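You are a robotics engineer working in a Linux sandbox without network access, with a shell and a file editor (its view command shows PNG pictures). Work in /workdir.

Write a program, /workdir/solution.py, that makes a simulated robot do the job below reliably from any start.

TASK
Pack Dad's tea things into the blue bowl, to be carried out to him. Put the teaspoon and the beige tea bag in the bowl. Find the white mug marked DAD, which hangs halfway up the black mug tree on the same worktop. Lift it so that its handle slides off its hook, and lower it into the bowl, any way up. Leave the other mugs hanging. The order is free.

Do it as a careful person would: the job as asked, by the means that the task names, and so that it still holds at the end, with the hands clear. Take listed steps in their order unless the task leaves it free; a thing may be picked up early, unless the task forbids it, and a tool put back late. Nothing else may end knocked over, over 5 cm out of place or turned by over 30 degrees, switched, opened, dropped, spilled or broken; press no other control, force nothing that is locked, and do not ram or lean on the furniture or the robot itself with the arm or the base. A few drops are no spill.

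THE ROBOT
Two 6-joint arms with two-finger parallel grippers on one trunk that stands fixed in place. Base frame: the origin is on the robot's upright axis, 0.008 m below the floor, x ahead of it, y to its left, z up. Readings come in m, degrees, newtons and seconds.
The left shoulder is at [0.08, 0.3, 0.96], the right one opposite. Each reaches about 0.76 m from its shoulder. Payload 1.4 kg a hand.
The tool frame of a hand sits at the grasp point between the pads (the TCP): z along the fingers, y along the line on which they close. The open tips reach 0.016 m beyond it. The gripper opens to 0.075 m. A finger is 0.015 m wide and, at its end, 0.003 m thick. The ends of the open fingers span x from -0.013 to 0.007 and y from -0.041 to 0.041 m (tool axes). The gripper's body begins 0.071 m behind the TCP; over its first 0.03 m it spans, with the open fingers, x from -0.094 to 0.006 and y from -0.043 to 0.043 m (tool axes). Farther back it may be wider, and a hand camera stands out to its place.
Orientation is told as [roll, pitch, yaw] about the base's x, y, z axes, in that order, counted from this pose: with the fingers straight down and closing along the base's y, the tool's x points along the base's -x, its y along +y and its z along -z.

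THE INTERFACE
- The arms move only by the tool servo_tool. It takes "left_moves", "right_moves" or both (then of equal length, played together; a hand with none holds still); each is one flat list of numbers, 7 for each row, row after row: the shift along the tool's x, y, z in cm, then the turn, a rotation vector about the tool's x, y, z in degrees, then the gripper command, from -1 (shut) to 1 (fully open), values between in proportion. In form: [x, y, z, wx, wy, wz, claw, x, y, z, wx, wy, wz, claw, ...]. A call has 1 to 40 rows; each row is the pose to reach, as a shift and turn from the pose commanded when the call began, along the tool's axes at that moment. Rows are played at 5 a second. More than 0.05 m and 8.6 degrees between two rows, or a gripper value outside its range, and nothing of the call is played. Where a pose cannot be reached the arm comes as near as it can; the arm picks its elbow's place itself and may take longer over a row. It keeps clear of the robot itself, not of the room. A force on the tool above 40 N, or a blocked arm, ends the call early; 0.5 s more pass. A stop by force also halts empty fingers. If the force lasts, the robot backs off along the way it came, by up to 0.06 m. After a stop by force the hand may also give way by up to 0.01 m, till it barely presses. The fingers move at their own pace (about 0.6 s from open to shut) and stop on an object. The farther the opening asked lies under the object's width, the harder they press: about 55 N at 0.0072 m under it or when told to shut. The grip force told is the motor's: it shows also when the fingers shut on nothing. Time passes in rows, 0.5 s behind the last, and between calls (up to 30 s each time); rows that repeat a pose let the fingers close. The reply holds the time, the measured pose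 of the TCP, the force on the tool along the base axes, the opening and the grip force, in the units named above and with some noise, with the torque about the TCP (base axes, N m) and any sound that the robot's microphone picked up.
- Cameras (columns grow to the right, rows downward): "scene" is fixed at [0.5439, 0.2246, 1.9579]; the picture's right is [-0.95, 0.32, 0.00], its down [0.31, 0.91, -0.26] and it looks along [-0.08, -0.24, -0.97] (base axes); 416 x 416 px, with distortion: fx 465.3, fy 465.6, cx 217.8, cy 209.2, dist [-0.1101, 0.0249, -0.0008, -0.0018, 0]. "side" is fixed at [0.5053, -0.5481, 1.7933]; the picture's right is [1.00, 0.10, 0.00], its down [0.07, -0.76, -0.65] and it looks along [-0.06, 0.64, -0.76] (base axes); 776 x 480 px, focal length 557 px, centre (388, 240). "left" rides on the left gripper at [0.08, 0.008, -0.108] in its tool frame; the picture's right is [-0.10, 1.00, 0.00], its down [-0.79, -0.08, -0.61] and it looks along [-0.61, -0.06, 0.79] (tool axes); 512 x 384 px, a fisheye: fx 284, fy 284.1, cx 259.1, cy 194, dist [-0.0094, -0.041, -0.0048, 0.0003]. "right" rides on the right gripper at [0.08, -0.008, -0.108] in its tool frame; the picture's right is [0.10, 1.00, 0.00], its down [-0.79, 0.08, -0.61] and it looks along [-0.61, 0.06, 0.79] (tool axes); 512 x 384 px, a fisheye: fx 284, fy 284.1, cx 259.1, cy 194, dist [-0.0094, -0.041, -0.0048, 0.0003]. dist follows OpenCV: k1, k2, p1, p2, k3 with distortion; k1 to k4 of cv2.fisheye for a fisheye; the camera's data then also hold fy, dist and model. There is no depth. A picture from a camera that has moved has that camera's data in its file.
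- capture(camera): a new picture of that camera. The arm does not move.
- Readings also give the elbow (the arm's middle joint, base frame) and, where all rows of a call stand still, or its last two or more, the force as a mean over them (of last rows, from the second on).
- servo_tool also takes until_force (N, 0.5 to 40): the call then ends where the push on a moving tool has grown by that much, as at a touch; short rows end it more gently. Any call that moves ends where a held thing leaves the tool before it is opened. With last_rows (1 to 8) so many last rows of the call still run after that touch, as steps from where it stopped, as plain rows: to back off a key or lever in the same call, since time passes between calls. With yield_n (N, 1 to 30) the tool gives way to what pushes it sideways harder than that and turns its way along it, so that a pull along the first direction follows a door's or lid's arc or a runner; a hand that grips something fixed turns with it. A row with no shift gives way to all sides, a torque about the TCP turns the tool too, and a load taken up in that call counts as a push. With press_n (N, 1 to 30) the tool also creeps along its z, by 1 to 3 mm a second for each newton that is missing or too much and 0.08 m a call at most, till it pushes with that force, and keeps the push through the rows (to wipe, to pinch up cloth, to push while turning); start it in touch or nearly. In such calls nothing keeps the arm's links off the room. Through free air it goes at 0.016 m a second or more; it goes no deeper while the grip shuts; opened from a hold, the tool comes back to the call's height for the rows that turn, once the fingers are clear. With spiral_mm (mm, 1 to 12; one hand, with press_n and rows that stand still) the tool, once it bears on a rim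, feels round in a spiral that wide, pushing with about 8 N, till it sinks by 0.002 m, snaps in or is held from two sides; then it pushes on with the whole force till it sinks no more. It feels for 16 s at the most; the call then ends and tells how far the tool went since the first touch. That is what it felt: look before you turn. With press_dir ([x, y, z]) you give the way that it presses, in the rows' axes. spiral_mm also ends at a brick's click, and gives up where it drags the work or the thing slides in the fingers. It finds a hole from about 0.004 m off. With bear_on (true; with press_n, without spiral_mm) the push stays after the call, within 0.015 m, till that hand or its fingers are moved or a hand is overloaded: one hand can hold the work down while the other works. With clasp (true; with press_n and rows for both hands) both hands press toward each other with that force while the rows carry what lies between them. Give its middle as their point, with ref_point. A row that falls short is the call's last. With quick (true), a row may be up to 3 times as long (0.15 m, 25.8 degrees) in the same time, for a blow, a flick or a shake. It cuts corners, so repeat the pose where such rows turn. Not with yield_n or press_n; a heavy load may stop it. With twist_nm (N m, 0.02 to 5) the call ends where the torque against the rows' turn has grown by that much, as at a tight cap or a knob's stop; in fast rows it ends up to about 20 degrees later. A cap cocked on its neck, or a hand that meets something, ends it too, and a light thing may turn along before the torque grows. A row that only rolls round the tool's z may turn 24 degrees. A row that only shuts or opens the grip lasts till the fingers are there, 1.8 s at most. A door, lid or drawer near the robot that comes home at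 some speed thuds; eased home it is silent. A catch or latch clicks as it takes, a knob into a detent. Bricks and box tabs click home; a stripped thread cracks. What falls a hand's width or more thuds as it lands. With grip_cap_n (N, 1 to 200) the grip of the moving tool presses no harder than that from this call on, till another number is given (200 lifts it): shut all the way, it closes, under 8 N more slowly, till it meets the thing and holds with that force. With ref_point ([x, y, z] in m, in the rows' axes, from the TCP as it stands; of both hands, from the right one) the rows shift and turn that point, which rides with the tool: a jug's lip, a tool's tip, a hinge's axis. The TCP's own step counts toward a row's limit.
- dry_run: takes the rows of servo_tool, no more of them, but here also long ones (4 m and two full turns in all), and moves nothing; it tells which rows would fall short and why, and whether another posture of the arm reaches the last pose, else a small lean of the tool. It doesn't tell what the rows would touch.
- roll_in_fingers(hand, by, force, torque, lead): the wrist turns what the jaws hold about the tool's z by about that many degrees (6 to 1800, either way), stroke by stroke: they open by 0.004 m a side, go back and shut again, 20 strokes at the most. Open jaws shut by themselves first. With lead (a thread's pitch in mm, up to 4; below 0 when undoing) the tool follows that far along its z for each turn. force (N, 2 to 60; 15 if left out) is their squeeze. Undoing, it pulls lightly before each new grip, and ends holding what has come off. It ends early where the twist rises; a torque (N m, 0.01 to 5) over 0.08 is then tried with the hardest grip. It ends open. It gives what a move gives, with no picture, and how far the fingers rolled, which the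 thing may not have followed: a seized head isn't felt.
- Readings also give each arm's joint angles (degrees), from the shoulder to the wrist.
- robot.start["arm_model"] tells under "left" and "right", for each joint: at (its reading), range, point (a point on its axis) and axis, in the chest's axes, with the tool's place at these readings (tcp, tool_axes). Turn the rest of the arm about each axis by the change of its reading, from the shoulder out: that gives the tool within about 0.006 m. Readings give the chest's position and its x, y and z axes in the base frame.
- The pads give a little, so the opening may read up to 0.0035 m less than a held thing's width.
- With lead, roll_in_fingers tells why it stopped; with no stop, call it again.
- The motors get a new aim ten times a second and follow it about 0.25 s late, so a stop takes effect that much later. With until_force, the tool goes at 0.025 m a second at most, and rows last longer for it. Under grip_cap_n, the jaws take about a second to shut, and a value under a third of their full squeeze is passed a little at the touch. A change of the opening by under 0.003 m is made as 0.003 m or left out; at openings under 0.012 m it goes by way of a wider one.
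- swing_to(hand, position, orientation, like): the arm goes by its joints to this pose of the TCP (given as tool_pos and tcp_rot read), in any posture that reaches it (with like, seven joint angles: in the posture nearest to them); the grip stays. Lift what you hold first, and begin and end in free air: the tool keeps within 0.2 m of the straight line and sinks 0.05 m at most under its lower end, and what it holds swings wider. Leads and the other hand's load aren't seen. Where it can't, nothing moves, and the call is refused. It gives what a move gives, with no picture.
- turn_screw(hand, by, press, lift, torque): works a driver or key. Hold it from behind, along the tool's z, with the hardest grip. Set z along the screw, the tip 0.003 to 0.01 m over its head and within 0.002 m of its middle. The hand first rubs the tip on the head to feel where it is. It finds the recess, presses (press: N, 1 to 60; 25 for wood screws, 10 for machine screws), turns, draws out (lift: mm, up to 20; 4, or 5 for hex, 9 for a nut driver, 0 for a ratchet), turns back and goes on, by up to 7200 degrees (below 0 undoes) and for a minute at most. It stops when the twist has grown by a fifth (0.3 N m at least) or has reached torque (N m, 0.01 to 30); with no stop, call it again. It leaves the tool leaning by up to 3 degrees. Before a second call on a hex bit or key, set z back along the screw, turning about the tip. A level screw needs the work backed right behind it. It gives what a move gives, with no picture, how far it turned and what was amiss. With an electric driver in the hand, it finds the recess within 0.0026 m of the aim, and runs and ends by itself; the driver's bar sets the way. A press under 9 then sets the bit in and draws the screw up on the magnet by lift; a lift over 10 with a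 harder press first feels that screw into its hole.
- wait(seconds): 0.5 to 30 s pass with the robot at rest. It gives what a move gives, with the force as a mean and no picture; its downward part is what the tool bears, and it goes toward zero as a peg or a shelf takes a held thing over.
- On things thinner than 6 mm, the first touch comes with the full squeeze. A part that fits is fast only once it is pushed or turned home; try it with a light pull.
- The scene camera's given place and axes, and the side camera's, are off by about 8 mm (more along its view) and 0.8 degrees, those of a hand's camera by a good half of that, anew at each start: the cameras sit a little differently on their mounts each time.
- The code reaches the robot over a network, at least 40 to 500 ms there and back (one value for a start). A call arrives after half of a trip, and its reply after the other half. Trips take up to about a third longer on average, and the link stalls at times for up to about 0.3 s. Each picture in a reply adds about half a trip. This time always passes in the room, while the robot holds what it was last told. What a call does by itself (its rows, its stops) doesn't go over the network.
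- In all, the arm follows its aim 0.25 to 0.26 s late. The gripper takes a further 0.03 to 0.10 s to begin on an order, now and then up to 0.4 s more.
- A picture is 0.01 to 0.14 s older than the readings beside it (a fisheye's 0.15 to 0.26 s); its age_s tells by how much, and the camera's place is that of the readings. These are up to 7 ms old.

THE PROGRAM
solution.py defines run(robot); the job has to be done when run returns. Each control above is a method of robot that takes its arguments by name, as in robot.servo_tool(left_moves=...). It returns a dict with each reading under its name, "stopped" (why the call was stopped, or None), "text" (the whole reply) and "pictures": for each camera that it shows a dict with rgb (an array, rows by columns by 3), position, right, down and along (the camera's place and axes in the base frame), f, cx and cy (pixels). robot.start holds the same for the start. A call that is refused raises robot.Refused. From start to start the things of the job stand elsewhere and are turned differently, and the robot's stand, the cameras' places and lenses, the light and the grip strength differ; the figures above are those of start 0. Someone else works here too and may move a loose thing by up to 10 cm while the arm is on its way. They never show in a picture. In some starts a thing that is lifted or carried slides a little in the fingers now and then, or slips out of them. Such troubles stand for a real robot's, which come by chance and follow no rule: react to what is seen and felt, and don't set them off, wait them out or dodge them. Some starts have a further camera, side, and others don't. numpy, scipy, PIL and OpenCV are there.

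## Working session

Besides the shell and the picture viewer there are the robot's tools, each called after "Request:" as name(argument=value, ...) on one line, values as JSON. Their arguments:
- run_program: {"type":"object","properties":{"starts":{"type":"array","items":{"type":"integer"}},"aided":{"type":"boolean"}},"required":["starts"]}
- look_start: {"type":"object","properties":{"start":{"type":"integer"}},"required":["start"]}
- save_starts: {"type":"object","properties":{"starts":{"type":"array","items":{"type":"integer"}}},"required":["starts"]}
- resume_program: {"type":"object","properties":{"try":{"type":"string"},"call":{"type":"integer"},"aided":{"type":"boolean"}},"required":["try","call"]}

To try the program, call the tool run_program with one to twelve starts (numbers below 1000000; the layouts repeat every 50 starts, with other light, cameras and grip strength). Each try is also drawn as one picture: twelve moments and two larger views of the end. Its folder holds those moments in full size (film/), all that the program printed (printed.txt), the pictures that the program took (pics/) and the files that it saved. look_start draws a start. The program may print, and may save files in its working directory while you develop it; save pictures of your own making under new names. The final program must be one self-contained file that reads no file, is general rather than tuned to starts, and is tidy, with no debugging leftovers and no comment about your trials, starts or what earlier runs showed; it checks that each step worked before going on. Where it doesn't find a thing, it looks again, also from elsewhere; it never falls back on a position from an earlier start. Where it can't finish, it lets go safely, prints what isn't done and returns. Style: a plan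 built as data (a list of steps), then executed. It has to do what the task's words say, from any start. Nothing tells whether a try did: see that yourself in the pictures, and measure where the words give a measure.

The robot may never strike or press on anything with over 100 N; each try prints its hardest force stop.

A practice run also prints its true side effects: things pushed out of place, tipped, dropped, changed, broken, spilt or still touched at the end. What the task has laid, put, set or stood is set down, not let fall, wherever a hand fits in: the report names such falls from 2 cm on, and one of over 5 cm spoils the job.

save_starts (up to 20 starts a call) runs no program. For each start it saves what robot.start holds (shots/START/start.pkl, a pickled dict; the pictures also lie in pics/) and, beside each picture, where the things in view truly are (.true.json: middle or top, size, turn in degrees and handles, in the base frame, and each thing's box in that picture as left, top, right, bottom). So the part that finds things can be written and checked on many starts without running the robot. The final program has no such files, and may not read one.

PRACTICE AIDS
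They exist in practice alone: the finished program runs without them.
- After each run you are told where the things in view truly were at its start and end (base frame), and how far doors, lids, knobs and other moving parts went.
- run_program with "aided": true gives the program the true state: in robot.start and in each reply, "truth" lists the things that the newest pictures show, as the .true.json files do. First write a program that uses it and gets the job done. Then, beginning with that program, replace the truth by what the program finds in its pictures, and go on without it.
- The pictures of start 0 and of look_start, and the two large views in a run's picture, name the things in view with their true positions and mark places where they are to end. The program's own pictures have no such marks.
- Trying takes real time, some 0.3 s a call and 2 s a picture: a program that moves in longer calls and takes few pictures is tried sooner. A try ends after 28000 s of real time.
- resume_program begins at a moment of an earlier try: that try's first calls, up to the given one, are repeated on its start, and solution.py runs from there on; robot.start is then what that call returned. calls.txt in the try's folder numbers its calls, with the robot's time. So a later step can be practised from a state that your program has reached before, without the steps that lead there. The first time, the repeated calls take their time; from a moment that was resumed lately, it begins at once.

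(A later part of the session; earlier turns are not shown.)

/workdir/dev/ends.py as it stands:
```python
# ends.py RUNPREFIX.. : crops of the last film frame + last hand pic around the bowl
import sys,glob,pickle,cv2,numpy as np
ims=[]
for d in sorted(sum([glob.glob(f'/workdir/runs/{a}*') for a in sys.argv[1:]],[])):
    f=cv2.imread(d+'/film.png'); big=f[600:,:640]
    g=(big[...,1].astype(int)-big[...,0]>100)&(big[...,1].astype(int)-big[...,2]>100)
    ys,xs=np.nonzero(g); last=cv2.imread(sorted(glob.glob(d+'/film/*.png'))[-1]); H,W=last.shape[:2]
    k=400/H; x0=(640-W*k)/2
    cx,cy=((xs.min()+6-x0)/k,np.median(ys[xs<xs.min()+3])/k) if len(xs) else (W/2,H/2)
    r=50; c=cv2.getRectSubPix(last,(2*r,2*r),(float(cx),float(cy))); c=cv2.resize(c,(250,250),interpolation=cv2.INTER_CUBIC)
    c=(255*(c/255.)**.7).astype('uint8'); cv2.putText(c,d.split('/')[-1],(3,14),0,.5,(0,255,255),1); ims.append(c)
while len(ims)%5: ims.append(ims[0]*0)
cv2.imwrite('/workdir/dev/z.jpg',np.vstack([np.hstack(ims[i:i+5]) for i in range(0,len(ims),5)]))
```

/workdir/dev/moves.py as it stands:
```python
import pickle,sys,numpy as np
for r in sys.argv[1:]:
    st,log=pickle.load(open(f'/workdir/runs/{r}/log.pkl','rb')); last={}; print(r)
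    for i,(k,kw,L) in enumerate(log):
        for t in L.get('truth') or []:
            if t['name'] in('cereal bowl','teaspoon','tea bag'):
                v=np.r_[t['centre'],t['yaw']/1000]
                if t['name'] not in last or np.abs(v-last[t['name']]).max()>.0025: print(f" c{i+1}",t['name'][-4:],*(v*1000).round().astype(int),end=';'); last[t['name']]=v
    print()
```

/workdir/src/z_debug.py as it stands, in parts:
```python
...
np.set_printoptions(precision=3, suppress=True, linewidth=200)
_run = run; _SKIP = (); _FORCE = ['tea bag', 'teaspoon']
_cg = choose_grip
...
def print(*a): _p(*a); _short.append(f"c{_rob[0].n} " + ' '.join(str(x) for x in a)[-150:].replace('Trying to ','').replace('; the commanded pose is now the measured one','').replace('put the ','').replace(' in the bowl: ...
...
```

Request:
run_program(starts=[322,17,21,5], aided=true)

```text
start 322: the program ran to its end; ended at 400 s after 188 calls; force stops 0; side effects: none; picture: runs/043_start322/film.png
truly, at the start (base frame, m): teaspoon middle [0.649, -0.1, 0.923], turned 111.0 degrees; cereal bowl middle [0.642, 0.08, 0.95], turned -89.0 degrees; tea bag middle [0.567, 0.209, 0.923], turned -116.0 degrees; mug middle [0.773, 0.203, 1.11], turned 166.0 degrees; microwave stop button middle [0.686, -0.391, 0.966], slid to -0.0 (shut 0.0, open 0.002); microwave start button middle [0.686, -0.435, 0.966], slid to -0.0 (shut 0.0, open 0.002); microwave time dial middle [0.677, -0.413, 1.068], turned to 0.0 degrees (shut 0.0, open 330.0); microwave door middle [0.699, -0.173, 1.063], turned to 0.0 degrees (shut 0.0, open 100.0); bakeware cupboard door middle [0.548, -0.498, 0.518], turned to 0.0 degrees (shut 0.0, open 108.0); mug middle [0.822, 0.258, 0.995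], turned 111.0 degrees
truly, at the end (base frame, m): teaspoon middle [0.676, 0.103, 0.967], turned 173.0 degrees; cereal bowl middle [0.641, 0.08, 0.95], turned -86.0 degrees; tea bag middle [0.641, 0.082, 0.929], turned -113.0 degrees; mug middle [0.627, 0.074, 0.993], turned 113.0 degrees; microwave door middle [0.699, -0.173, 1.063], turned to 0.0 degrees (shut 0.0, open 100.0); microwave time dial middle [0.677, -0.413, 1.068], turned to 0.0 degrees (shut 0.0, open 330.0)
truly, parts that move: microwave stop button slides from 0 (shut) to 2 (open) mm: -0 at the start, -0 to -0 on the way, -0 at the end; microwave start button slides from 0 (shut) to 2 (open) mm: -0 at the start, -0 to -0 on the way, -0 at the end; microwave time dial turns from 0 (shut) to 330 (open) degrees: 0 at the start, 0 to 0 on the way, 0 at the end; microwave door turns from 0 (shut) to 100 (open) degrees: 0 at the start, 0 to 0 on the way, 0 at the end; bakeware cupboard door turns from 0 (shut) to 108 (open) degrees: 0 at the start, 0 to 0 on the way, 0 at the end; microwave turntable turns from 0 (shut) to 90 (open) degrees: 0 at the start, 0 to 0 on the way, 0 at the end; pan cupboard door turns from 0 (shut) to 108 (open) degrees: 0 at the start, 0 to 0 on the way, 0 at the end
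c25 tea bag: the tea bag had to be slid into the open first
c75 teaspoon: the teaspoon had to be slid into the open first
c99 teaspoon: stopped in row 5 (left hand): the held thing left the tool
c108 teaspoon: the teaspoon no longer shows where it was
chg0.00 slide[-8. 29.] l0 gap5 gap-1 bag:l t35 l0 s0 w45 chg0.55 slide[-90.   0.] l-13 gap-1 gap-3 gap-2 oon:r t45 l0 s0 w6 chg0.43 dad[0.63 0.  ] mug:l t90 l0 s0 w10 gap1 chg0.93

start 17: the program ran to its end; ended at 312 s after 162 calls; force stops 0; side effects: none; picture: runs/043_start17/film.png
truly, at the start (base frame, m): teaspoon middle [0.594, -0.027, 0.922], turned 107.0 degrees; cereal bowl middle [0.524, 0.143, 0.949], turned -88.0 degrees; tea bag middle [0.46, 0.275, 0.922], turned 65.0 degrees; mug middle [0.651, 0.269, 1.11], turned 167.0 degrees; microwave stop button middle [0.635, -0.365, 0.966], slid to -0.0 (shut 0.0, open 0.002); microwave start button middle [0.637, -0.409, 0.966], slid to -0.0 (shut 0.0, open 0.002); microwave time dial middle [0.627, -0.387, 1.067], turned to 0.0 degrees (shut 0.0, open 330.0); mug middle [0.68, 0.187, 0.995], turned -128.0 degrees; microwave door middle [0.643, -0.147, 1.062], turned to 0.0 degrees (shut 0.0, open 100.0); mug middle [0.699, 0.325, 0.995], turned 112.0 degrees; mug tree middle [0.729, 0.251, 1.126], turned -88.0 degrees
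truly, at the end (base frame, m): teaspoon middle [0.529, 0.111, 0.961], turned 83.0 degrees; cereal bowl middle [0.525, 0.141, 0.949], turned -90.0 degrees; tea bag middle [0.521, 0.124, 0.936], turned 78.0 degrees; mug middle [0.506, 0.151, 0.989], turned -136.0 degrees; microwave door middle [0.643, -0.147, 1.062], turned to 0.0 degrees (shut 0.0, open 100.0); microwave time dial middle [0.627, -0.387, 1.067], turned to 0.0 degrees (shut 0.0, open 330.0); microwave stop button middle [0.635, -0.365, 0.966], slid to -0.0 (shut 0.0, open 0.002); mug middle [0.68, 0.187, 0.995], turned -128.0 degrees; microwave start button middle [0.637, -0.409, 0.966], slid to -0.0 (shut 0.0, open 0.002)
truly, parts that move: microwave stop button slides from 0 (shut) to 2 (open) mm: -0 at the start, -0 to -0 on the way, -0 at the end; microwave start button slides from 0 (shut) to 2 (open) mm: -0 at the start, -0 to -0 on the way, -0 at the end; microwave time dial turns from 0 (shut) to 330 (open) degrees: 0 at the start, 0 to 0 on the way, 0 at the end; microwave door turns from 0 (shut) to 100 (open) degrees: 0 at the start, 0 to 0 on the way, 0 at the end; microwave turntable turns from 0 (shut) to 90 (open) degrees: 0 at the start, 0 to 0 on the way, 0 at the end; pan cupboard door turns from 0 (shut) to 108 (open) degrees: 0 at the start, 0 to 0 on the way, 0 at the end
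c26 tea bag: the tea bag had to be slid into the open first
c77 teaspoon: the teaspoon had to be slid into the open first
chg0.00 slide[29. -8.] l0 gap6 gap-2 bag:l t20 l0 s0 w45 chg0.81 slide[-90.   0.] l0 gap-3 gap2 oon:r t35 l2 s12 w6 chg0.82 dad[0.76 0.  ] mug:l t91 l0 s0 w10 gap7 chg0.88

start 21: the program ran to its end; ended at 313 s after 155 calls; force stops 0; side effects: none; picture: runs/043_start21/film.png
truly, at the start (base frame, m): teaspoon middle [0.621, -0.002, 0.908], turned 115.0 degrees; cereal bowl middle [0.562, 0.175, 0.935], turned -91.0 degrees; tea bag middle [0.601, 0.325, 0.908], turned -149.0 degrees; mug middle [0.697, 0.321, 1.095], turned 168.0 degrees; microwave start button middle [0.697, -0.38, 0.951], slid to -0.0 (shut 0.0, open 0.002); microwave time dial middle [0.687, -0.359, 1.053], turned to 0.0 degrees (shut 0.0, open 330.0); mug middle [0.728, 0.24, 0.98], turned -127.0 degrees; mug middle [0.744, 0.379, 0.98], turned 113.0 degrees; mug tree middle [0.776, 0.305, 1.112], turned -87.0 degrees; microwave door middle [0.699, -0.118, 1.048], turned to 0.0 degrees (shut 0.0, open 100.0); bakeware cupboard door middle [0.562, -0.449, 0.503], turned to 0.0 degrees (shut 0.0, open 108.0)
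truly, at the end (base frame, m): teaspoon middle [0.587, 0.188, 0.945], turned 178.0 degrees; cereal bowl middle [0.563, 0.175, 0.935], turned -91.0 degrees; tea bag middle [0.579, 0.179, 0.922], turned -99.0 degrees; mug middle [0.548, 0.173, 0.978], turned 97.0 degrees; microwave time dial middle [0.687, -0.359, 1.053], turned to 0.0 degrees (shut 0.0, open 330.0)
truly, parts that move: microwave start button slides from 0 (shut) to 2 (open) mm: -0 at the start, -0 to -0 on the way, -0 at the end; microwave time dial turns from 0 (shut) to 330 (open) degrees: 0 at the start, 0 to 0 on the way, 0 at the end; microwave door turns from 0 (shut) to 100 (open) degrees: 0 at the start, 0 to 0 on the way, 0 at the end; bakeware cupboard door turns from 0 (shut) to 108 (open) degrees: 0 at the start, 0 to 0 on the way, 0 at the end; microwave stop button slides from 0 (shut) to 2 (open) mm: -0 at the start, -0 to -0 on the way, -0 at the end; microwave turntable turns from 0 (shut) to 90 (open) degrees: 0 at the start, 0 to 0 on the way, 0 at the end; pan cupboard door turns from 0 (shut) to 108 (open) degrees: 0 at the start, 0 to 0 on the way, 0 at the end
c26 tea bag: the tea bag had to be slid into the open first
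c76 teaspoon: the teaspoon had to be slid into the open first
chg0.00 slide[-58. -16.] l0 gap4 gap-1 bag:l t40 l0 s0 w44 chg0.56 slide[-72.  19.] l0 gap-2 gap-3 oon:l t45 l0 s18 w7 chg0.47 dad[0.76 0.35] mug:l t90 l0 s0 w10 gap-4 chg0.91

start 5: the program ran to its end; ended at 365 s after 164 calls; force stops 0; side effects: none; picture: runs/043_start5/film.png
truly, at the start (base frame, m): teaspoon middle [0.513, -0.127, 0.917], turned 170.0 degrees; cereal bowl middle [0.505, 0.034, 0.944], turned 12.0 degrees; tea bag middle [0.615, 0.182, 0.917], turned -143.0 degrees; mug middle [0.673, 0.142, 1.104], turned 158.0 degrees; microwave stop button middle [0.559, -0.475, 0.96], slid to -0.0 (shut 0.0, open 0.002); microwave start button middle [0.554, -0.518, 0.96], slid to -0.0 (shut 0.0, open 0.002); microwave door middle [0.601, -0.26, 1.057], turned to 0.0 degrees (shut 0.0, open 100.0); microwave time dial middle [0.547, -0.495, 1.062], turned to 0.0 degrees (shut 0.0, open 330.0); mug middle [0.729, 0.19, 0.989], turned 103.0 degrees; mug middle [0.689, 0.057, 0.989], turned -137.0 degrees; mug tree middle [0.747, 0.112, 1.121], turned -97.0 degrees
truly, at the end (base frame, m): teaspoon middle [0.545, 0.053, 0.959], turned 169.0 degrees; cereal bowl middle [0.505, 0.036, 0.944], turned 13.0 degrees; tea bag middle [0.529, 0.029, 0.933], turned -107.0 degrees; mug middle [0.49, 0.046, 0.982], turned 84.0 degrees; microwave door middle [0.601, -0.26, 1.057], turned to 0.0 degrees (shut 0.0, open 100.0); microwave time dial middle [0.547, -0.495, 1.062], turned to 0.0 degrees (shut 0.0, open 330.0); microwave stop button middle [0.559, -0.475, 0.96], slid to -0.0 (shut 0.0, open 0.002); microwave start button middle [0.554, -0.518, 0.96], slid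 to -0.0 (shut 0.0, open 0.002)
truly, parts that move: microwave stop button slides from 0 (shut) to 2 (open) mm: -0 at the start, -0 to -0 on the way, -0 at the end; microwave start button slides from 0 (shut) to 2 (open) mm: -0 at the start, -0 to -0 on the way, -0 at the end; microwave door turns from 0 (shut) to 100 (open) degrees: 0 at the start, 0 to 0 on the way, 0 at the end; microwave time dial turns from 0 (shut) to 330 (open) degrees: 0 at the start, 0 to 0 on the way, 0 at the end; microwave turntable turns from 0 (shut) to 90 (open) degrees: 0 at the start, 0 to 0 on the way, 0 at the end; pan cupboard door turns from 0 (shut) to 108 (open) degrees: 0 at the start, 0 to 0 on the way, 0 at the end
c26 tea bag: the tea bag had to be slid into the open first
c63 teaspoon: the teaspoon no longer shows where it was
c84 teaspoon: the teaspoon had to be slid into the open first
chg0.00 slide[-90.   0.] l0 gap6 gap-0 bag:l t30 l-0 s0 w44 chg0.63 slide[-26. -15.] l0 slide[ -60. -104.] l0 gap-3 gap-2 oon:r t20 l0 s0 w21 chg0.58 dad[0.79 0.37] mug:l t91 l0 s0 w10 gap3 chg0.89
```

```bash
cd /workdir && python3 dev/moves.py 043_start322 043_start17 043_start21 043_start5 | python3 -c "
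import sys
for l in sys.stdin:
    p=l.strip().split(';'); z=[int(x.split()[4]) for x in p if 'poon' in x][:1]
    print(';'.join(x for x in p if len(x.split())<5 or int(x.split()[4])<z[0]+4))"
```

```text
043_start322
c1 poon 649 -100 923 111; c1  bag 567 209 923 -116; c25  bag 566 221 922 -116; c75 poon 576 -104 923 108; c97 poon 597 -97 923 139; c99 poon 591 -92 923 137; c107 poon 596 -166 923 138; c129 poon 596 -169 923 138;
043_start17
c1 poon 594 -27 922 107; c1  bag 460 275 922 65; c26  bag 483 264 922 64; c77 poon 519 -23 922 108; c98 poon 519 -22 922 100;
043_start21
c1 poon 621 -2 908 115; c1  bag 601 325 908 -149; c28  bag 577 318 908 -149; c76 poon 571 15 908 114; c96 poon 568 6 908 132;
043_start5
c1 poon 513 -127 917 170; c1  bag 615 182 917 -143; c26  bag 565 180 917 -144; c44  bag 565 177 917 -145; c62 poon 540 -69 917 164; c63 poon 543 -64 917 164; c83 poon 523 -103 917 162; c84 poon 493 -156 917 157; c104 poon 491 -159 917 158;
```

```bash
cd /workdir && sed -i "s/_FORCE = \['tea bag', 'teaspoon'\]/_FORCE = []/" src/z_debug.py && ./mk final && cp solution.py dev/final_044.py && awk 'length>125' solution.py; sed -n '/^# Ways to pinch/,/^SKIN/p' solution.py
```

```text
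# Ways to pinch a flat thing: spots along it and across the jaws, turns, and the skew and lean that cost 1.
# With no opening, the shut fingertips go on or behind the thing, to slide it out of a tight spot.
Pinch = namedtuple("Pinch", "opening width cost spots offsets turns skew lean")
PINCHES = {"tea bag": [Pinch(FULL_OPENING, 0.046, 0, [0], (-0.012, 0, 0.012), (0, 90, 180, 270), 6, 2),
                       Pinch(0.064, 0.046, 2, [0], (-0.022, -0.012, 0, 0.02), (0, 90, 180, 270), 3, 2),
                       *(Pinch(0, 0, 20, [0], [-0.008], [turn], 20, 13) for turn in (0, 90, 180, 270))],
           "teaspoon": [Pinch(0.046, 0.025, 0, [0.044], [0], (0, 180), 18, 4),
                        Pinch(0.026, 0.007, 0.7, (-0.058, -0.04, -0.02, 0), [0], (0, 180), 7, 2),
                        *(Pinch(0, 0, cost, [spot], [offset], [turn], 30, 13) for turn in (90, 270) for cost, spot, offset in
                          ((21, 0.016, 0.016), (21, -0.03, 0.016), (21, 0.037, 0.024), (34, 0.044, 0.004)))]}

SKIN = {
```

Request:
run_program(starts=[462,463,464,465,466,467,468,469,470,471,472,473])

```text
start 462: the program ran to its end; ended at 199 s after 114 calls; force stops 0; side effects: none; picture: runs/044_start462/film.png
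truly, at the start (base frame, m): teaspoon middle [0.524, -0.177, 0.915], turned -136.0 degrees; cereal bowl middle [0.546, 0.058, 0.942], turned -93.0 degrees; tea bag middle [0.567, 0.219, 0.915], turned 79.0 degrees; mug middle [0.689, 0.227, 1.102], turned 170.0 degrees; microwave stop button middle [0.675, -0.369, 0.958], slid to -0.0 (shut 0.0, open 0.002); microwave start button middle [0.679, -0.413, 0.958], slid to -0.0 (shut 0.0, open 0.002); microwave time dial middle [0.668, -0.392, 1.06], turned to 0.0 degrees (shut 0.0, open 330.0); microwave door middle [0.671, -0.151, 1.055], turned to 0.0 degrees (shut 0.0, open 100.0); bakeware cupboard door middle [0.547, -0.486, 0.51], turned to 0.0 degrees (shut 0.0, open 108.0); mug middle [0.734, 0.287, 0.987], turned 115.0 degrees
truly, at the end (base frame, m): teaspoon middle [0.579, 0.067, 0.958], turned -166.0 degrees; cereal bowl middle [0.546, 0.058, 0.942], turned -93.0 degrees; tea bag middle [0.547, 0.058, 0.922], turned 74.0 degrees; mug middle [0.536, 0.046, 0.989], turned 102.0 degrees; microwave door middle [0.671, -0.151, 1.055], turned to 0.0 degrees (shut 0.0, open 100.0); microwave time dial middle [0.668, -0.392, 1.06], turned to 0.0 degrees (shut 0.0, open 330.0)
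truly, parts that move: microwave stop button slides from 0 (shut) to 2 (open) mm: -0 at the start, -0 to -0 on the way, -0 at the end; microwave start button slides from 0 (shut) to 2 (open) mm: -0 at the start, -0 to -0 on the way, -0 at the end; microwave time dial turns from 0 (shut) to 330 (open) degrees: 0 at the start, 0 to 0 on the way, 0 at the end; microwave door turns from 0 (shut) to 100 (open) degrees: 0 at the start, 0 to 0 on the way, 0 at the end; bakeware cupboard door turns from 0 (shut) to 108 (open) degrees: 0 at the start, 0 to 0 on the way, 0 at the end; microwave turntable turns from 0 (shut) to 90 (open) degrees: 0 at the start, 0 to 0 on the way, 0 at the end; pan cupboard door turns from 0 (shut) to 108 (open) degrees: 0 at the start, 0 to 0 on the way, 0 at the end

start 463: the program ran to its end; ended at 217 s after 119 calls; force stops 0; side effects: tea bag was dropped, not set down; tea bag was let fall 6 cm into its place; picture: runs/044_start463/film.png
truly, at the start (base frame, m): teaspoon middle [0.509, -0.21, 0.914], turned 158.0 degrees; cereal bowl middle [0.561, -0.024, 0.941], turned -93.0 degrees; tea bag middle [0.585, 0.148, 0.914], turned 159.0 degrees; mug middle [0.7, 0.089, 1.102], turned 162.0 degrees; microwave stop button middle [0.626, -0.476, 0.957], slid to -0.0 (shut 0.0, open 0.002); microwave door middle [0.655, -0.26, 1.054], turned to 0.0 degrees (shut 0.0, open 100.0); microwave start button middle [0.624, -0.52, 0.957], slid to -0.0 (shut 0.0, open 0.002); microwave time dial middle [0.616, -0.497, 1.059], turned to 0.0 degrees (shut 0.0, open 330.0); mug middle [0.754, 0.141, 0.987], turned 107.0 degrees
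truly, at the end (base frame, m): teaspoon middle [0.596, -0.023, 0.957], turned 179.0 degrees; cereal bowl middle [0.561, -0.024, 0.941], turned -93.0 degrees; tea bag middle [0.561, -0.024, 0.921], turned 151.0 degrees; mug middle [0.543, -0.007, 0.98], turned 69.0 degrees; microwave door middle [0.655, -0.26, 1.054], turned to 0.0 degrees (shut 0.0, open 100.0); microwave time dial middle [0.616, -0.497, 1.059], turned to 0.0 degrees (shut 0.0, open 330.0)
truly, parts that move: microwave stop button slides from 0 (shut) to 2 (open) mm: -0 at the start, -0 to -0 on the way, -0 at the end; microwave door turns from 0 (shut) to 100 (open) degrees: 0 at the start, 0 to 0 on the way, 0 at the end; microwave start button slides from 0 (shut) to 2 (open) mm: -0 at the start, -0 to -0 on the way, -0 at the end; microwave time dial turns from 0 (shut) to 330 (open) degrees: 0 at the start, 0 to 0 on the way, 0 at the end; microwave turntable turns from 0 (shut) to 90 (open) degrees: 0 at the start, 0 to 0 on the way, 0 at the end; pan cupboard door turns from 0 (shut) to 108 (open) degrees: 0 at the start, 0 to 0 on the way, 0 at the end
Trying to put the tea bag in the bowl: stopped in row 14 (left hand): the held thing left the tool; the commanded pose is now the measured one
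The tea bag has fallen into the bowl

start 464: the program ran to its end; ended at 274 s after 128 calls; force stops 0; side effects: none; picture: runs/044_start464/film.png
truly, at the start (base frame, m): teaspoon middle [0.551, 0.009, 0.907], turned 145.0 degrees; cereal bowl middle [0.556, 0.177, 0.934], turned 101.0 degrees; tea bag middle [0.561, 0.317, 0.907], turned 25.0 degrees; mug middle [0.687, 0.3, 1.094], turned 170.0 degrees; microwave stop button middle [0.697, -0.332, 0.95], slid to -0.0 (shut 0.0, open 0.002); microwave start button middle [0.7, -0.376, 0.95], slid to -0.0 (shut 0.0, open 0.002); microwave time dial middle [0.69, -0.355, 1.052], turned to 0.0 degrees (shut 0.0, open 330.0); mug middle [0.72, 0.219, 0.979], turned -125.0 degrees; mug middle [0.733, 0.358, 0.979], turned 115.0 degrees; mug tree middle [0.766, 0.285, 1.11], turned -85.0 degrees; microwave door middle [0.696, -0.114, 1.047], turned to 0.0 degrees (shut 0.0, open 100.0); bakeware cupboard door middle [0.567, -0.448, 0.502], turned to 0.0 degrees (shut 0.0, open 108.0)
truly, at the end (base frame, m): teaspoon middle [0.583, 0.143, 0.95], turned 163.0 degrees; cereal bowl middle [0.557, 0.177, 0.934], turned 101.0 degrees; tea bag middle [0.579, 0.165, 0.922], turned 62.0 degrees; mug middle [0.538, 0.183, 0.972], turned -137.0 degrees
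truly, parts that move: microwave stop button slides from 0 (shut) to 2 (open) mm: -0 at the start, -0 to -0 on the way, -0 at the end; microwave start button slides from 0 (shut) to 2 (open) mm: -0 at the start, -0 to -0 on the way, -0 at the end; microwave time dial turns from 0 (shut) to 330 (open) degrees: 0 at the start, 0 to 0 on the way, 0 at the end; microwave door turns from 0 (shut) to 100 (open) degrees: 0 at the start, 0 to 0 on the way, 0 at the end; bakeware cupboard door turns from 0 (shut) to 108 (open) degrees: 0 at the start, 0 to 0 on the way, 0 at the end; microwave turntable turns from 0 (shut) to 90 (open) degrees: 0 at the start, 0 to 0 on the way, 0 at the end; pan cupboard door turns from 0 (shut) to 108 (open) degrees: 0 at the start, 0 to 0 on the way, 0 at the end

start 465: the program ran to its end; ended at 218 s after 120 calls; force stops 0; side effects: none; picture: runs/044_start465/film.png
truly, at the start (base frame, m): teaspoon middle [0.548, -0.26, 0.913], turned 85.0 degrees; cereal bowl middle [0.569, 0.014, 0.94], turned -94.0 degrees; tea bag middle [0.532, 0.174, 0.913], turned -75.0 degrees; mug middle [0.709, 0.126, 1.1], turned 161.0 degrees; microwave door middle [0.659, -0.283, 1.053], turned to 0.0 degrees (shut 0.0, open 100.0); microwave stop button middle [0.629, -0.499, 0.956], slid to -0.0 (shut 0.0, open 0.002); microwave start button middle [0.626, -0.543, 0.956], slid to -0.0 (shut 0.0, open 0.002); microwave time dial middle [0.618, -0.52, 1.058], turned to 0.0 degrees (shut 0.0, open 330.0); mug middle [0.763, 0.177, 0.985], turned 106.0 degrees; mug middle [0.73, 0.042, 0.985], turned -134.0 degrees; mug tree middle [0.785, 0.1, 1.116], turned -94.0 degrees
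truly, at the end (base frame, m): teaspoon middle [0.556, 0.028, 0.949], turned -36.0 degrees; cereal bowl middle [0.57, 0.013, 0.94], turned -93.0 degrees; tea bag middle [0.568, 0.014, 0.92], turned -121.0 degrees; mug middle [0.565, -0.012, 0.982], turned -172.0 degrees; microwave door middle [0.659, -0.283, 1.053], turned to 0.0 degrees (shut 0.0, open 100.0)
truly, parts that move: microwave door turns from 0 (shut) to 100 (open) degrees: 0 at the start, 0 to 0 on the way, 0 at the end; microwave stop button slides from 0 (shut) to 2 (open) mm: -0 at the start, -0 to -0 on the way, -0 at the end; microwave start button slides from 0 (shut) to 2 (open) mm: -0 at the start, -0 to -0 on the way, -0 at the end; microwave time dial turns from 0 (shut) to 330 (open) degrees: 0 at the start, 0 to 0 on the way, 0 at the end; microwave turntable turns from 0 (shut) to 90 (open) degrees: 0 at the start, 0 to 0 on the way, 0 at the end

start 466: the program ran to its end; ended at 257 s after 119 calls; force stops 0; side effects: none; picture: runs/044_start466/film.png
truly, at the start (base frame, m): teaspoon middle [0.502, -0.229, 0.921], turned 29.0 degrees; cereal bowl middle [0.516, 0.013, 0.948], turned -84.0 degrees; tea bag middle [0.572, 0.162, 0.921], turned -55.0 degrees; mug middle [0.668, 0.089, 1.109], turned 161.0 degrees; microwave stop button middle [0.591, -0.464, 0.965], slid to -0.0 (shut 0.0, open 0.002); microwave start button middle [0.588, -0.508, 0.965], slid to -0.0 (shut 0.0, open 0.002); microwave door middle [0.622, -0.248, 1.061], turned to 0.0 degrees (shut 0.0, open 100.0); microwave time dial middle [0.58, -0.485, 1.066], turned to 0.0 degrees (shut 0.0, open 330.0); mug middle [0.722, 0.14, 0.994], turned 106.0 degrees; mug tree middle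 [0.744, 0.063, 1.125], turned -94.0 degrees; mug middle [0.689, 0.004, 0.994], turned -134.0 degrees
truly, at the end (base frame, m): teaspoon middle [0.533, -0.01, 0.963], turned 121.0 degrees; cereal bowl middle [0.516, 0.013, 0.948], turned -84.0 degrees; tea bag middle [0.515, 0.013, 0.928], turned -30.0 degrees; mug middle [0.511, 0.033, 0.996], turned -151.0 degrees; microwave door middle [0.622, -0.248, 1.061], turned to 0.0 degrees (shut 0.0, open 100.0); microwave time dial middle [0.58, -0.485, 1.066], turned to 0.0 degrees (shut 0.0, open 330.0); microwave stop button middle [0.591, -0.464, 0.965], slid to -0.0 (shut 0.0, open 0.002); microwave start button middle [0.588, -0.508, 0.965], slid to -0.0 (shut 0.0, open 0.002)
truly, parts that move: microwave stop button slides from 0 (shut) to 2 (open) mm: -0 at the start, -0 to -0 on the way, -0 at the end; microwave start button slides from 0 (shut) to 2 (open) mm: -0 at the start, -0 to -0 on the way, -0 at the end; microwave door turns from 0 (shut) to 100 (open) degrees: 0 at the start, 0 to 0 on the way, 0 at the end; microwave time dial turns from 0 (shut) to 330 (open) degrees: 0 at the start, 0 to 0 on the way, 0 at the end; microwave turntable turns from 0 (shut) to 90 (open) degrees: 0 at the start, 0 to 0 on the way, 0 at the end; pan cupboard door turns from 0 (shut) to 108 (open) degrees: 0 at the start, 0 to 0 on the way, 0 at the end

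start 467: the program ran to its end; ended at 232 s after 114 calls; force stops 0; side effects: teaspoon was let fall 2 cm into its place; picture: runs/044_start467/film.png
truly, at the start (base frame, m): teaspoon middle [0.594, -0.027, 0.922], turned 107.0 degrees; cereal bowl middle [0.524, 0.143, 0.949], turned -88.0 degrees; tea bag middle [0.46, 0.275, 0.922], turned 65.0 degrees; mug middle [0.651, 0.269, 1.11], turned 167.0 degrees; microwave stop button middle [0.635, -0.365, 0.966], slid to -0.0 (shut 0.0, open 0.002); microwave start button middle [0.637, -0.409, 0.966], slid to -0.0 (shut 0.0, open 0.002); microwave time dial middle [0.627, -0.387, 1.067], turned to 0.0 degrees (shut 0.0, open 330.0); mug middle [0.68, 0.187, 0.995], turned -128.0 degrees; microwave door middle [0.643, -0.147, 1.062], turned to 0.0 degrees (shut 0.0, open 100.0); mug middle [0.699, 0.325, 0.995], turned 112.0 degrees; mug tree middle [0.729, 0.251, 1.126], turned -88.0 degrees; bakeware cupboard door middle [0.501, -0.475, 0.518], turned to 0.0 degrees (shut 0.0, open 108.0)
truly, at the end (base frame, m): teaspoon middle [0.517, 0.108, 0.962], turned 111.0 degrees; cereal bowl middle [0.524, 0.142, 0.949], turned -88.0 degrees; tea bag middle [0.54, 0.126, 0.94], turned 62.0 degrees; mug middle [0.507, 0.178, 0.995], turned 149.0 degrees; microwave time dial middle [0.627, -0.387, 1.067], turned to 0.0 degrees (shut 0.0, open 330.0); microwave door middle [0.643, -0.147, 1.062], turned to 0.0 degrees (shut 0.0, open 100.0); microwave stop button middle [0.635, -0.365, 0.966], slid to -0.0 (shut 0.0, open 0.002); microwave start button middle [0.637, -0.409, 0.966], slid to -0.0 (shut 0.0, open 0.002); mug middle [0.68, 0.187, 0.995], turned -128.0 degrees
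truly, parts that move: microwave stop button slides from 0 (shut) to 2 (open) mm: -0 at the start, -0 to -0 on the way, -0 at the end; microwave start button slides from 0 (shut) to 2 (open) mm: -0 at the start, -0 to -0 on the way, -0 at the end; microwave time dial turns from 0 (shut) to 330 (open) degrees: 0 at the start, 0 to 0 on the way, 0 at the end; microwave door turns from 0 (shut) to 100 (open) degrees: 0 at the start, 0 to 0 on the way, 0 at the end; bakeware cupboard door turns from 0 (shut) to 108 (open) degrees: 0 at the start, 0 to 0 on the way, 0 at the end; microwave turntable turns from 0 (shut) to 90 (open) degrees: 0 at the start, 0 to 0 on the way, 0 at the end; pan cupboard door turns from 0 (shut) to 108 (open) degrees: 0 at the start, 0 to 0 on the way, 0 at the end

start 468: the program ran to its end; ended at 330 s after 149 calls; force stops 0; side effects: none; picture: runs/044_start468/film.png
truly, at the start (base frame, m): teaspoon middle [0.561, -0.217, 0.905], turned -65.0 degrees; cereal bowl middle [0.507, -0.046, 0.932], turned 176.0 degrees; tea bag middle [0.63, 0.072, 0.905], turned -75.0 degrees; mug middle [0.683, 0.068, 1.092], turned 159.0 degrees; microwave stop button middle [0.585, -0.476, 0.948], slid to -0.0 (shut 0.0, open 0.002); microwave start button middle [0.58, -0.519, 0.948], slid to -0.0 (shut 0.0, open 0.002); microwave door middle [0.624, -0.261, 1.045], turned to 0.0 degrees (shut 0.0, open 100.0); microwave time dial middle [0.574, -0.496, 1.05], turned to 0.0 degrees (shut 0.0, open 330.0); mug middle [0.739, 0.118, 0.977], turned 104.0 degrees
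truly, at the end (base frame, m): teaspoon middle [0.491, -0.078, 0.948], turned 61.0 degrees; cereal bowl middle [0.507, -0.046, 0.932], turned 176.0 degrees; tea bag middle [0.506, -0.047, 0.912], turned -135.0 degrees; mug middle [0.509, -0.028, 0.975], turned 176.0 degrees; microwave door middle [0.624, -0.261, 1.045], turned to 0.0 degrees (shut 0.0, open 100.0); microwave time dial middle [0.574, -0.496, 1.05], turned to 0.0 degrees (shut 0.0, open 330.0); microwave stop button middle [0.585, -0.476, 0.948], slid to -0.0 (shut 0.0, open 0.002)
truly, parts that move: microwave stop button slides from 0 (shut) to 2 (open) mm: -0 at the start, -0 to -0 on the way, -0 at the end; microwave start button slides from 0 (shut) to 2 (open) mm: -0 at the start, -0 to -0 on the way, -0 at the end; microwave door turns from 0 (shut) to 100 (open) degrees: 0 at the start, 0 to 0 on the way, 0 at the end; microwave time dial turns from 0 (shut) to 330 (open) degrees: 0 at the start, 0 to 0 on the way, 0 at the end; microwave turntable turns from 0 (shut) to 90 (open) degrees: 0 at the start, 0 to 0 on the way, 0 at the end; pan cupboard door turns from 0 (shut) to 108 (open) degrees: 0 at the start, 0 to 0 on the way, 0 at the end
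Trying to put the teaspoon in the bowl: the teaspoon lies otherwise than the grip was planned for
Trying to put the teaspoon in the bowl: the teaspoon lies otherwise than the grip was planned for
Trying to put the teaspoon in the bowl: the teaspoon lies otherwise than the grip was planned for
Trying to put the teaspoon in the bowl: the teaspoon lies otherwise than the grip was planned for

start 469: the program ran to its end; ended at 214 s after 115 calls; force stops 0; side effects: none; picture: runs/044_start469/film.png
truly, at the start (base frame, m): teaspoon middle [0.594, -0.045, 0.919], turned 172.0 degrees; cereal bowl middle [0.558, 0.098, 0.946], turned 104.0 degrees; tea bag middle [0.607, 0.264, 0.919], turned -87.0 degrees; mug middle [0.707, 0.257, 1.106], turned 166.0 degrees; microwave stop button middle [0.679, -0.396, 0.962], slid to -0.0 (shut 0.0, open 0.002); microwave start button middle [0.68, -0.44, 0.962], slid to -0.0 (shut 0.0, open 0.002); microwave time dial middle [0.671, -0.418, 1.064], turned to 0.0 degrees (shut 0.0, open 330.0); microwave door middle [0.692, -0.178, 1.059], turned to 0.0 degrees (shut 0.0, open 100.0); mug middle [0.757, 0.313, 0.991], turned 111.0 degrees; mug middle [0.735, 0.175, 0.991], turned -129.0 degrees; mug tree middle [0.785, 0.238, 1.122], turned -89.0 degrees; bakeware cupboard door middle [0.543, -0.503, 0.514], turned to 0.0 degrees (shut 0.0, open 108.0)
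truly, at the end (base frame, m): teaspoon middle [0.585, 0.125, 0.961], turned -177.0 degrees; cereal bowl middle [0.558, 0.098, 0.946], turned 104.0 degrees; tea bag middle [0.559, 0.099, 0.925], turned -104.0 degrees; mug middle [0.547, 0.09, 0.99], turned 107.0 degrees; microwave door middle [0.692, -0.178, 1.059], turned to 0.0 degrees (shut 0.0, open 100.0); microwave time dial middle [0.671, -0.418, 1.064], turned to 0.0 degrees (shut 0.0, open 330.0)
truly, parts that move: microwave stop button slides from 0 (shut) to 2 (open) mm: -0 at the start, -0 to -0 on the way, -0 at the end; microwave start button slides from 0 (shut) to 2 (open) mm: -0 at the start, -0 to -0 on the way, -0 at the end; microwave time dial turns from 0 (shut) to 330 (open) degrees: 0 at the start, 0 to 0 on the way, 0 at the end; microwave door turns from 0 (shut) to 100 (open) degrees: 0 at the start, 0 to 0 on the way, 0 at the end; bakeware cupboard door turns from 0 (shut) to 108 (open) degrees: 0 at the start, 0 to 0 on the way, 0 at the end; microwave turntable turns from 0 (shut) to 90 (open) degrees: 0 at the start, 0 to 0 on the way, 0 at the end; pan cupboard door turns from 0 (shut) to 108 (open) degrees: 0 at the start, 0 to 0 on the way, 0 at the end

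start 470: the program ran to its end; ended at 248 s after 125 calls; force stops 0; side effects: none; picture: runs/044_start470/film.png
truly, at the start (base frame, m): teaspoon middle [0.525, -0.195, 0.922], turned 82.0 degrees; cereal bowl middle [0.528, -0.022, 0.949], turned 152.0 degrees; tea bag middle [0.564, 0.14, 0.922], turned 96.0 degrees; mug middle [0.697, 0.149, 1.109], turned 160.0 degrees; microwave stop button middle [0.6, -0.475, 0.965], slid to -0.0 (shut 0.0, open 0.002); microwave start button middle [0.596, -0.518, 0.965], slid to -0.0 (shut 0.0, open 0.002); microwave door middle [0.636, -0.259, 1.062], turned to 0.0 degrees (shut 0.0, open 100.0); microwave time dial middle [0.589, -0.496, 1.067], turned to 0.0 degrees (shut 0.0, open 330.0); mug middle [0.752, 0.199, 0.994], turned 105.0 degrees; mug middle [0.716, 0.064, 0.994], turned -135.0 degrees; mug tree middle [0.773, 0.121, 1.125], turned -95.0 degrees
truly, at the end (base frame, m): teaspoon middle [0.521, -0.005, 0.959], turned -49.0 degrees; cereal bowl middle [0.53, -0.024, 0.949], turned 148.0 degrees; tea bag middle [0.529, -0.023, 0.929], turned 46.0 degrees; mug middle [0.538, -0.029, 0.997], turned 112.0 degrees; microwave door middle [0.636, -0.259, 1.062], turned to 0.0 degrees (shut 0.0, open 100.0); microwave time dial middle [0.589, -0.496, 1.067], turned to 0.0 degrees (shut 0.0, open 330.0); microwave stop button middle [0.6, -0.475, 0.965], slid to -0.0 (shut 0.0, open 0.002)
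truly, parts that move: microwave stop button slides from 0 (shut) to 2 (open) mm: -0 at the start, -0 to -0 on the way, -0 at the end; microwave start button slides from 0 (shut) to 2 (open) mm: -0 at the start, -0 to -0 on the way, -0 at the end; microwave door turns from 0 (shut) to 100 (open) degrees: 0 at the start, 0 to 0 on the way, 0 at the end; microwave time dial turns from 0 (shut) to 330 (open) degrees: 0 at the start, 0 to 0 on the way, 0 at the end; microwave turntable turns from 0 (shut) to 90 (open) degrees: 0 at the start, 0 to 0 on the way, 0 at the end; pan cupboard door turns from 0 (shut) to 108 (open) degrees: 0 at the start, 0 to 0 on the way, 0 at the end

start 471: the program ran to its end; ended at 229 s after 122 calls; force stops 0; side effects: none; picture: runs/044_start471/film.png
truly, at the start (base frame, m): teaspoon middle [0.621, -0.002, 0.908], turned 115.0 degrees; cereal bowl middle [0.562, 0.175, 0.935], turned -91.0 degrees; tea bag middle [0.601, 0.325, 0.908], turned -149.0 degrees; mug middle [0.697, 0.321, 1.095], turned 168.0 degrees; microwave stop button middle [0.695, -0.336, 0.951], slid to -0.0 (shut 0.0, open 0.002); microwave start button middle [0.697, -0.38, 0.951], slid to -0.0 (shut 0.0, open 0.002); microwave time dial middle [0.687, -0.359, 1.053], turned to 0.0 degrees (shut 0.0, open 330.0); mug middle [0.728, 0.24, 0.98], turned -127.0 degrees; mug middle [0.744, 0.379, 0.98], turned 113.0 degrees; mug tree middle [0.776, 0.305, 1.112], turned -87.0 degrees; microwave door middle [0.699, -0.118, 1.048], turned to 0.0 degrees (shut 0.0, open 100.0); bakeware cupboard door middle [0.562, -0.449, 0.503], turned to 0.0 degrees (shut 0.0, open 108.0)
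truly, at the end (base frame, m): teaspoon middle [0.582, 0.145, 0.952], turned 130.0 degrees; cereal bowl middle [0.562, 0.176, 0.935], turned -89.0 degrees; tea bag middle [0.562, 0.175, 0.915], turned -136.0 degrees; mug middle [0.539, 0.183, 0.973], turned -130.0 degrees; microwave time dial middle [0.687, -0.359, 1.053], turned to 0.0 degrees (shut 0.0, open 330.0)
truly, parts that move: microwave stop button slides from 0 (shut) to 2 (open) mm: -0 at the start, -0 to -0 on the way, -0 at the end; microwave start button slides from 0 (shut) to 2 (open) mm: -0 at the start, -0 to -0 on the way, -0 at the end; microwave time dial turns from 0 (shut) to 330 (open) degrees: 0 at the start, 0 to 0 on the way, 0 at the end; microwave door turns from 0 (shut) to 100 (open) degrees: 0 at the start, 0 to 0 on the way, 0 at the end; bakeware cupboard door turns from 0 (shut) to 108 (open) degrees: 0 at the start, 0 to 0 on the way, 0 at the end; microwave turntable turns from 0 (shut) to 90 (open) degrees: 0 at the start, 0 to 0 on the way, 0 at the end; pan cupboard door turns from 0 (shut) to 108 (open) degrees: 0 at the start, 0 to 0 on the way, 0 at the end

start 472: the program ran to its end; ended at 350 s after 185 calls; force stops 0; side effects: none; picture: runs/044_start472/film.png
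truly, at the start (base frame, m): teaspoon middle [0.649, -0.1, 0.923], turned 111.0 degrees; cereal bowl middle [0.642, 0.08, 0.95], turned -89.0 degrees; tea bag middle [0.567, 0.209, 0.923], turned -116.0 degrees; mug middle [0.773, 0.203, 1.11], turned 166.0 degrees; microwave stop button middle [0.686, -0.391, 0.966], slid to -0.0 (shut 0.0, open 0.002); microwave start button middle [0.686, -0.435, 0.966], slid to -0.0 (shut 0.0, open 0.002); microwave time dial middle [0.677, -0.413, 1.068], turned to 0.0 degrees (shut 0.0, open 330.0); microwave door middle [0.699, -0.173, 1.063], turned to 0.0 degrees (shut 0.0, open 100.0); bakeware cupboard door middle [0.548, -0.498, 0.518], turned to 0.0 degrees (shut 0.0, open 108.0); mug middle [0.822, 0.258, 0.995], turned 111.0 degrees
truly, at the end (base frame, m): teaspoon middle [0.68, 0.1, 0.967], turned 168.0 degrees; cereal bowl middle [0.642, 0.08, 0.95], turned -88.0 degrees; tea bag middle [0.642, 0.081, 0.929], turned -103.0 degrees; mug middle [0.627, 0.072, 0.994], turned 115.0 degrees; microwave door middle [0.699, -0.173, 1.063], turned to 0.0 degrees (shut 0.0, open 100.0); microwave time dial middle [0.677, -0.413, 1.068], turned to 0.0 degrees (shut 0.0, open 330.0)
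truly, parts that move: microwave stop button slides from 0 (shut) to 2 (open) mm: -0 at the start, -0 to -0 on the way, -0 at the end; microwave start button slides from 0 (shut) to 2 (open) mm: -0 at the start, -0 to -0 on the way, -0 at the end; microwave time dial turns from 0 (shut) to 330 (open) degrees: 0 at the start, 0 to 0 on the way, 0 at the end; microwave door turns from 0 (shut) to 100 (open) degrees: 0 at the start, 0 to 0 on the way, 0 at the end; bakeware cupboard door turns from 0 (shut) to 108 (open) degrees: 0 at the start, 0 to 0 on the way, 0 at the end; microwave turntable turns from 0 (shut) to 90 (open) degrees: 0 at the start, 0 to 0 on the way, 0 at the end; pan cupboard door turns from 0 (shut) to 108 (open) degrees: 0 at the start, 0 to 0 on the way, 0 at the end
Trying to put the tea bag in the bowl: stopped in row 7 (left hand): the held thing left the tool; the commanded pose is now the measured one
Trying to put the teaspoon in the bowl: the teaspoon had to be slid into the open first
Trying to put the teaspoon in the bowl: the hand does not get to its place

start 473: the program ran to its end; ended at 228 s after 122 calls; force stops 0; side effects: none; picture: runs/044_start473/film.png
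truly, at the start (base frame, m): teaspoon middle [0.605, -0.165, 0.911], turned -10.0 degrees; cereal bowl middle [0.555, -0.056, 0.939], turned -89.0 degrees; tea bag middle [0.523, 0.084, 0.911], turned -74.0 degrees; mug middle [0.685, 0.067, 1.099], turned 166.0 degrees; microwave door middle [0.668, -0.369, 1.052], turned to 0.0 degrees (shut 0.0, open 100.0); microwave stop button middle [0.655, -0.586, 0.955], slid to -0.0 (shut 0.0, open 0.002); mug middle [0.735, 0.123, 0.984], turned 111.0 degrees; pan cupboard door middle [0.51, -0.173, 0.507], turned to 0.0 degrees (shut 0.0, open 108.0); microwave start button middle [0.656, -0.63, 0.955], slid to -0.0 (shut 0.0, open 0.002); microwave time dial middle [0.647, -0.609, 1.056], turned to 0.0 degrees (shut 0.0, open 330.0); mug tree middle [0.763, 0.048, 1.115], turned -89.0 degrees
truly, at the end (base frame, m): teaspoon middle [0.525, -0.038, 0.954], turned -54.0 degrees; cereal bowl middle [0.555, -0.054, 0.939], turned -90.0 degrees; tea bag middle [0.553, -0.054, 0.918], turned -25.0 degrees; mug middle [0.572, -0.049, 0.981], turned 108.0 degrees; microwave door middle [0.668, -0.369, 1.052], turned to 0.0 degrees (shut 0.0, open 100.0)
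truly, parts that move: microwave door turns from 0 (shut) to 100 (open) degrees: 0 at the start, 0 to 0 on the way, 0 at the end; microwave stop button slides from 0 (shut) to 2 (open) mm: -0 at the start, -0 to -0 on the way, -0 at the end; pan cupboard door turns from 0 (shut) to 108 (open) degrees: 0 at the start, 0 to 0 on the way, 0 at the end; microwave start button slides from 0 (shut) to 2 (open) mm: -0 at the start, -0 to -0 on the way, -0 at the end; microwave time dial turns from 0 (shut) to 330 (open) degrees: 0 at the start, 0 to 0 on the way, 0 at the end; microwave turntable turns from 0 (shut) to 90 (open) degrees: 0 at the start, 0 to 0 on the way, 0 at the end
```

```bash
cd /workdir && python3 dev/ends.py 044
```

```text
(no output)
```

View /workdir/dev/z.jpg

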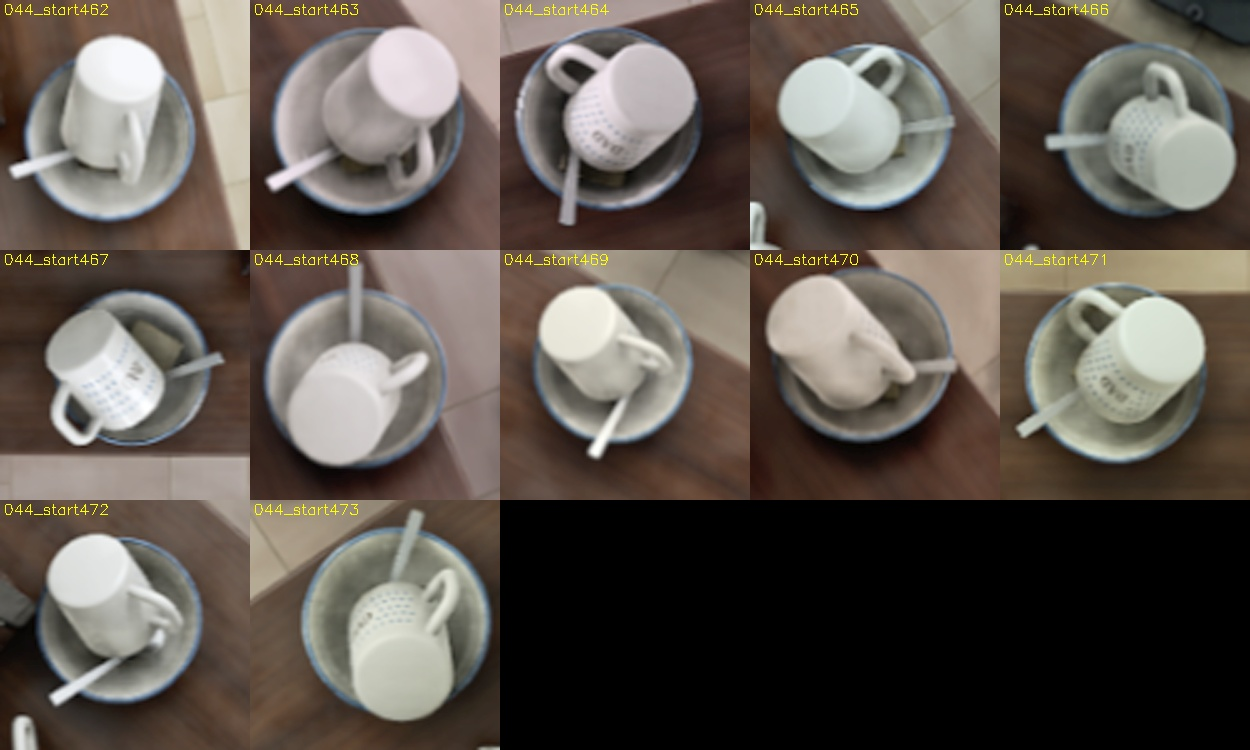

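```bash
cd /workdir && ./mk
```

```text
(no output)
```

Request:
run_program(starts=[468], aided=true)

```text
start 468: the program ran to its end; ended at 373 s after 178 calls; force stops 0; side effects: none; picture: runs/045_start468/film.png
truly, at the start (base frame, m): teaspoon middle [0.561, -0.217, 0.905], turned -65.0 degrees; cereal bowl middle [0.507, -0.046, 0.932], turned 176.0 degrees; tea bag middle [0.63, 0.072, 0.905], turned -75.0 degrees; mug middle [0.683, 0.068, 1.092], turned 159.0 degrees; microwave stop button middle [0.585, -0.476, 0.948], slid to -0.0 (shut 0.0, open 0.002); microwave start button middle [0.58, -0.519, 0.948], slid to -0.0 (shut 0.0, open 0.002); microwave door middle [0.624, -0.261, 1.045], turned to 0.0 degrees (shut 0.0, open 100.0); microwave time dial middle [0.574, -0.496, 1.05], turned to 0.0 degrees (shut 0.0, open 330.0); mug middle [0.739, 0.118, 0.977], turned 104.0 degrees
truly, at the end (base frame, m): teaspoon middle [0.482, -0.02, 0.949], turned -44.0 degrees; cereal bowl middle [0.507, -0.046, 0.932], turned 176.0 degrees; tea bag middle [0.506, -0.047, 0.912], turned -120.0 degrees; mug middle [0.512, -0.055, 0.977], turned 169.0 degrees; microwave door middle [0.624, -0.261, 1.045], turned to 0.0 degrees (shut 0.0, open 100.0); microwave time dial middle [0.574, -0.496, 1.05], turned to 0.0 degrees (shut 0.0, open 330.0); microwave stop button middle [0.585, -0.476, 0.948], slid to -0.0 (shut 0.0, open 0.002)
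truly, parts that move: microwave stop button slides from 0 (shut) to 2 (open) mm: -0 at the start, -0 to -0 on the way, -0 at the end; microwave start button slides from 0 (shut) to 2 (open) mm: -0 at the start, -0 to -0 on the way, -0 at the end; microwave door turns from 0 (shut) to 100 (open) degrees: 0 at the start, 0 to 0 on the way, 0 at the end; microwave time dial turns from 0 (shut) to 330 (open) degrees: 0 at the start, 0 to 0 on the way, 0 at the end; microwave turntable turns from 0 (shut) to 90 (open) degrees: 0 at the start, 0 to 0 on the way, 0 at the end; pan cupboard door turns from 0 (shut) to 108 (open) degrees: 0 at the start, 0 to 0 on the way, 0 at the end
c64 teaspoon: stopped in row 6 (right hand): the held thing left the tool
c72 teaspoon: the teaspoon no longer shows where it was
c95 teaspoon: stopped in row 4 (right hand): the held thing left the tool
chg0.00 gap-1 bag:l t45 l0 s10 w44 chg0.41 gap-2 oon:r t50 l4 s30 w21 gap0 oon:r t25 l0 s0 w6 gap-1 oon:r t30 l-0 s0 w7 chg0.33 dad[0.83 0.  ] mug:l t91 l0 s0 w10 gap-0 chg0.84
```

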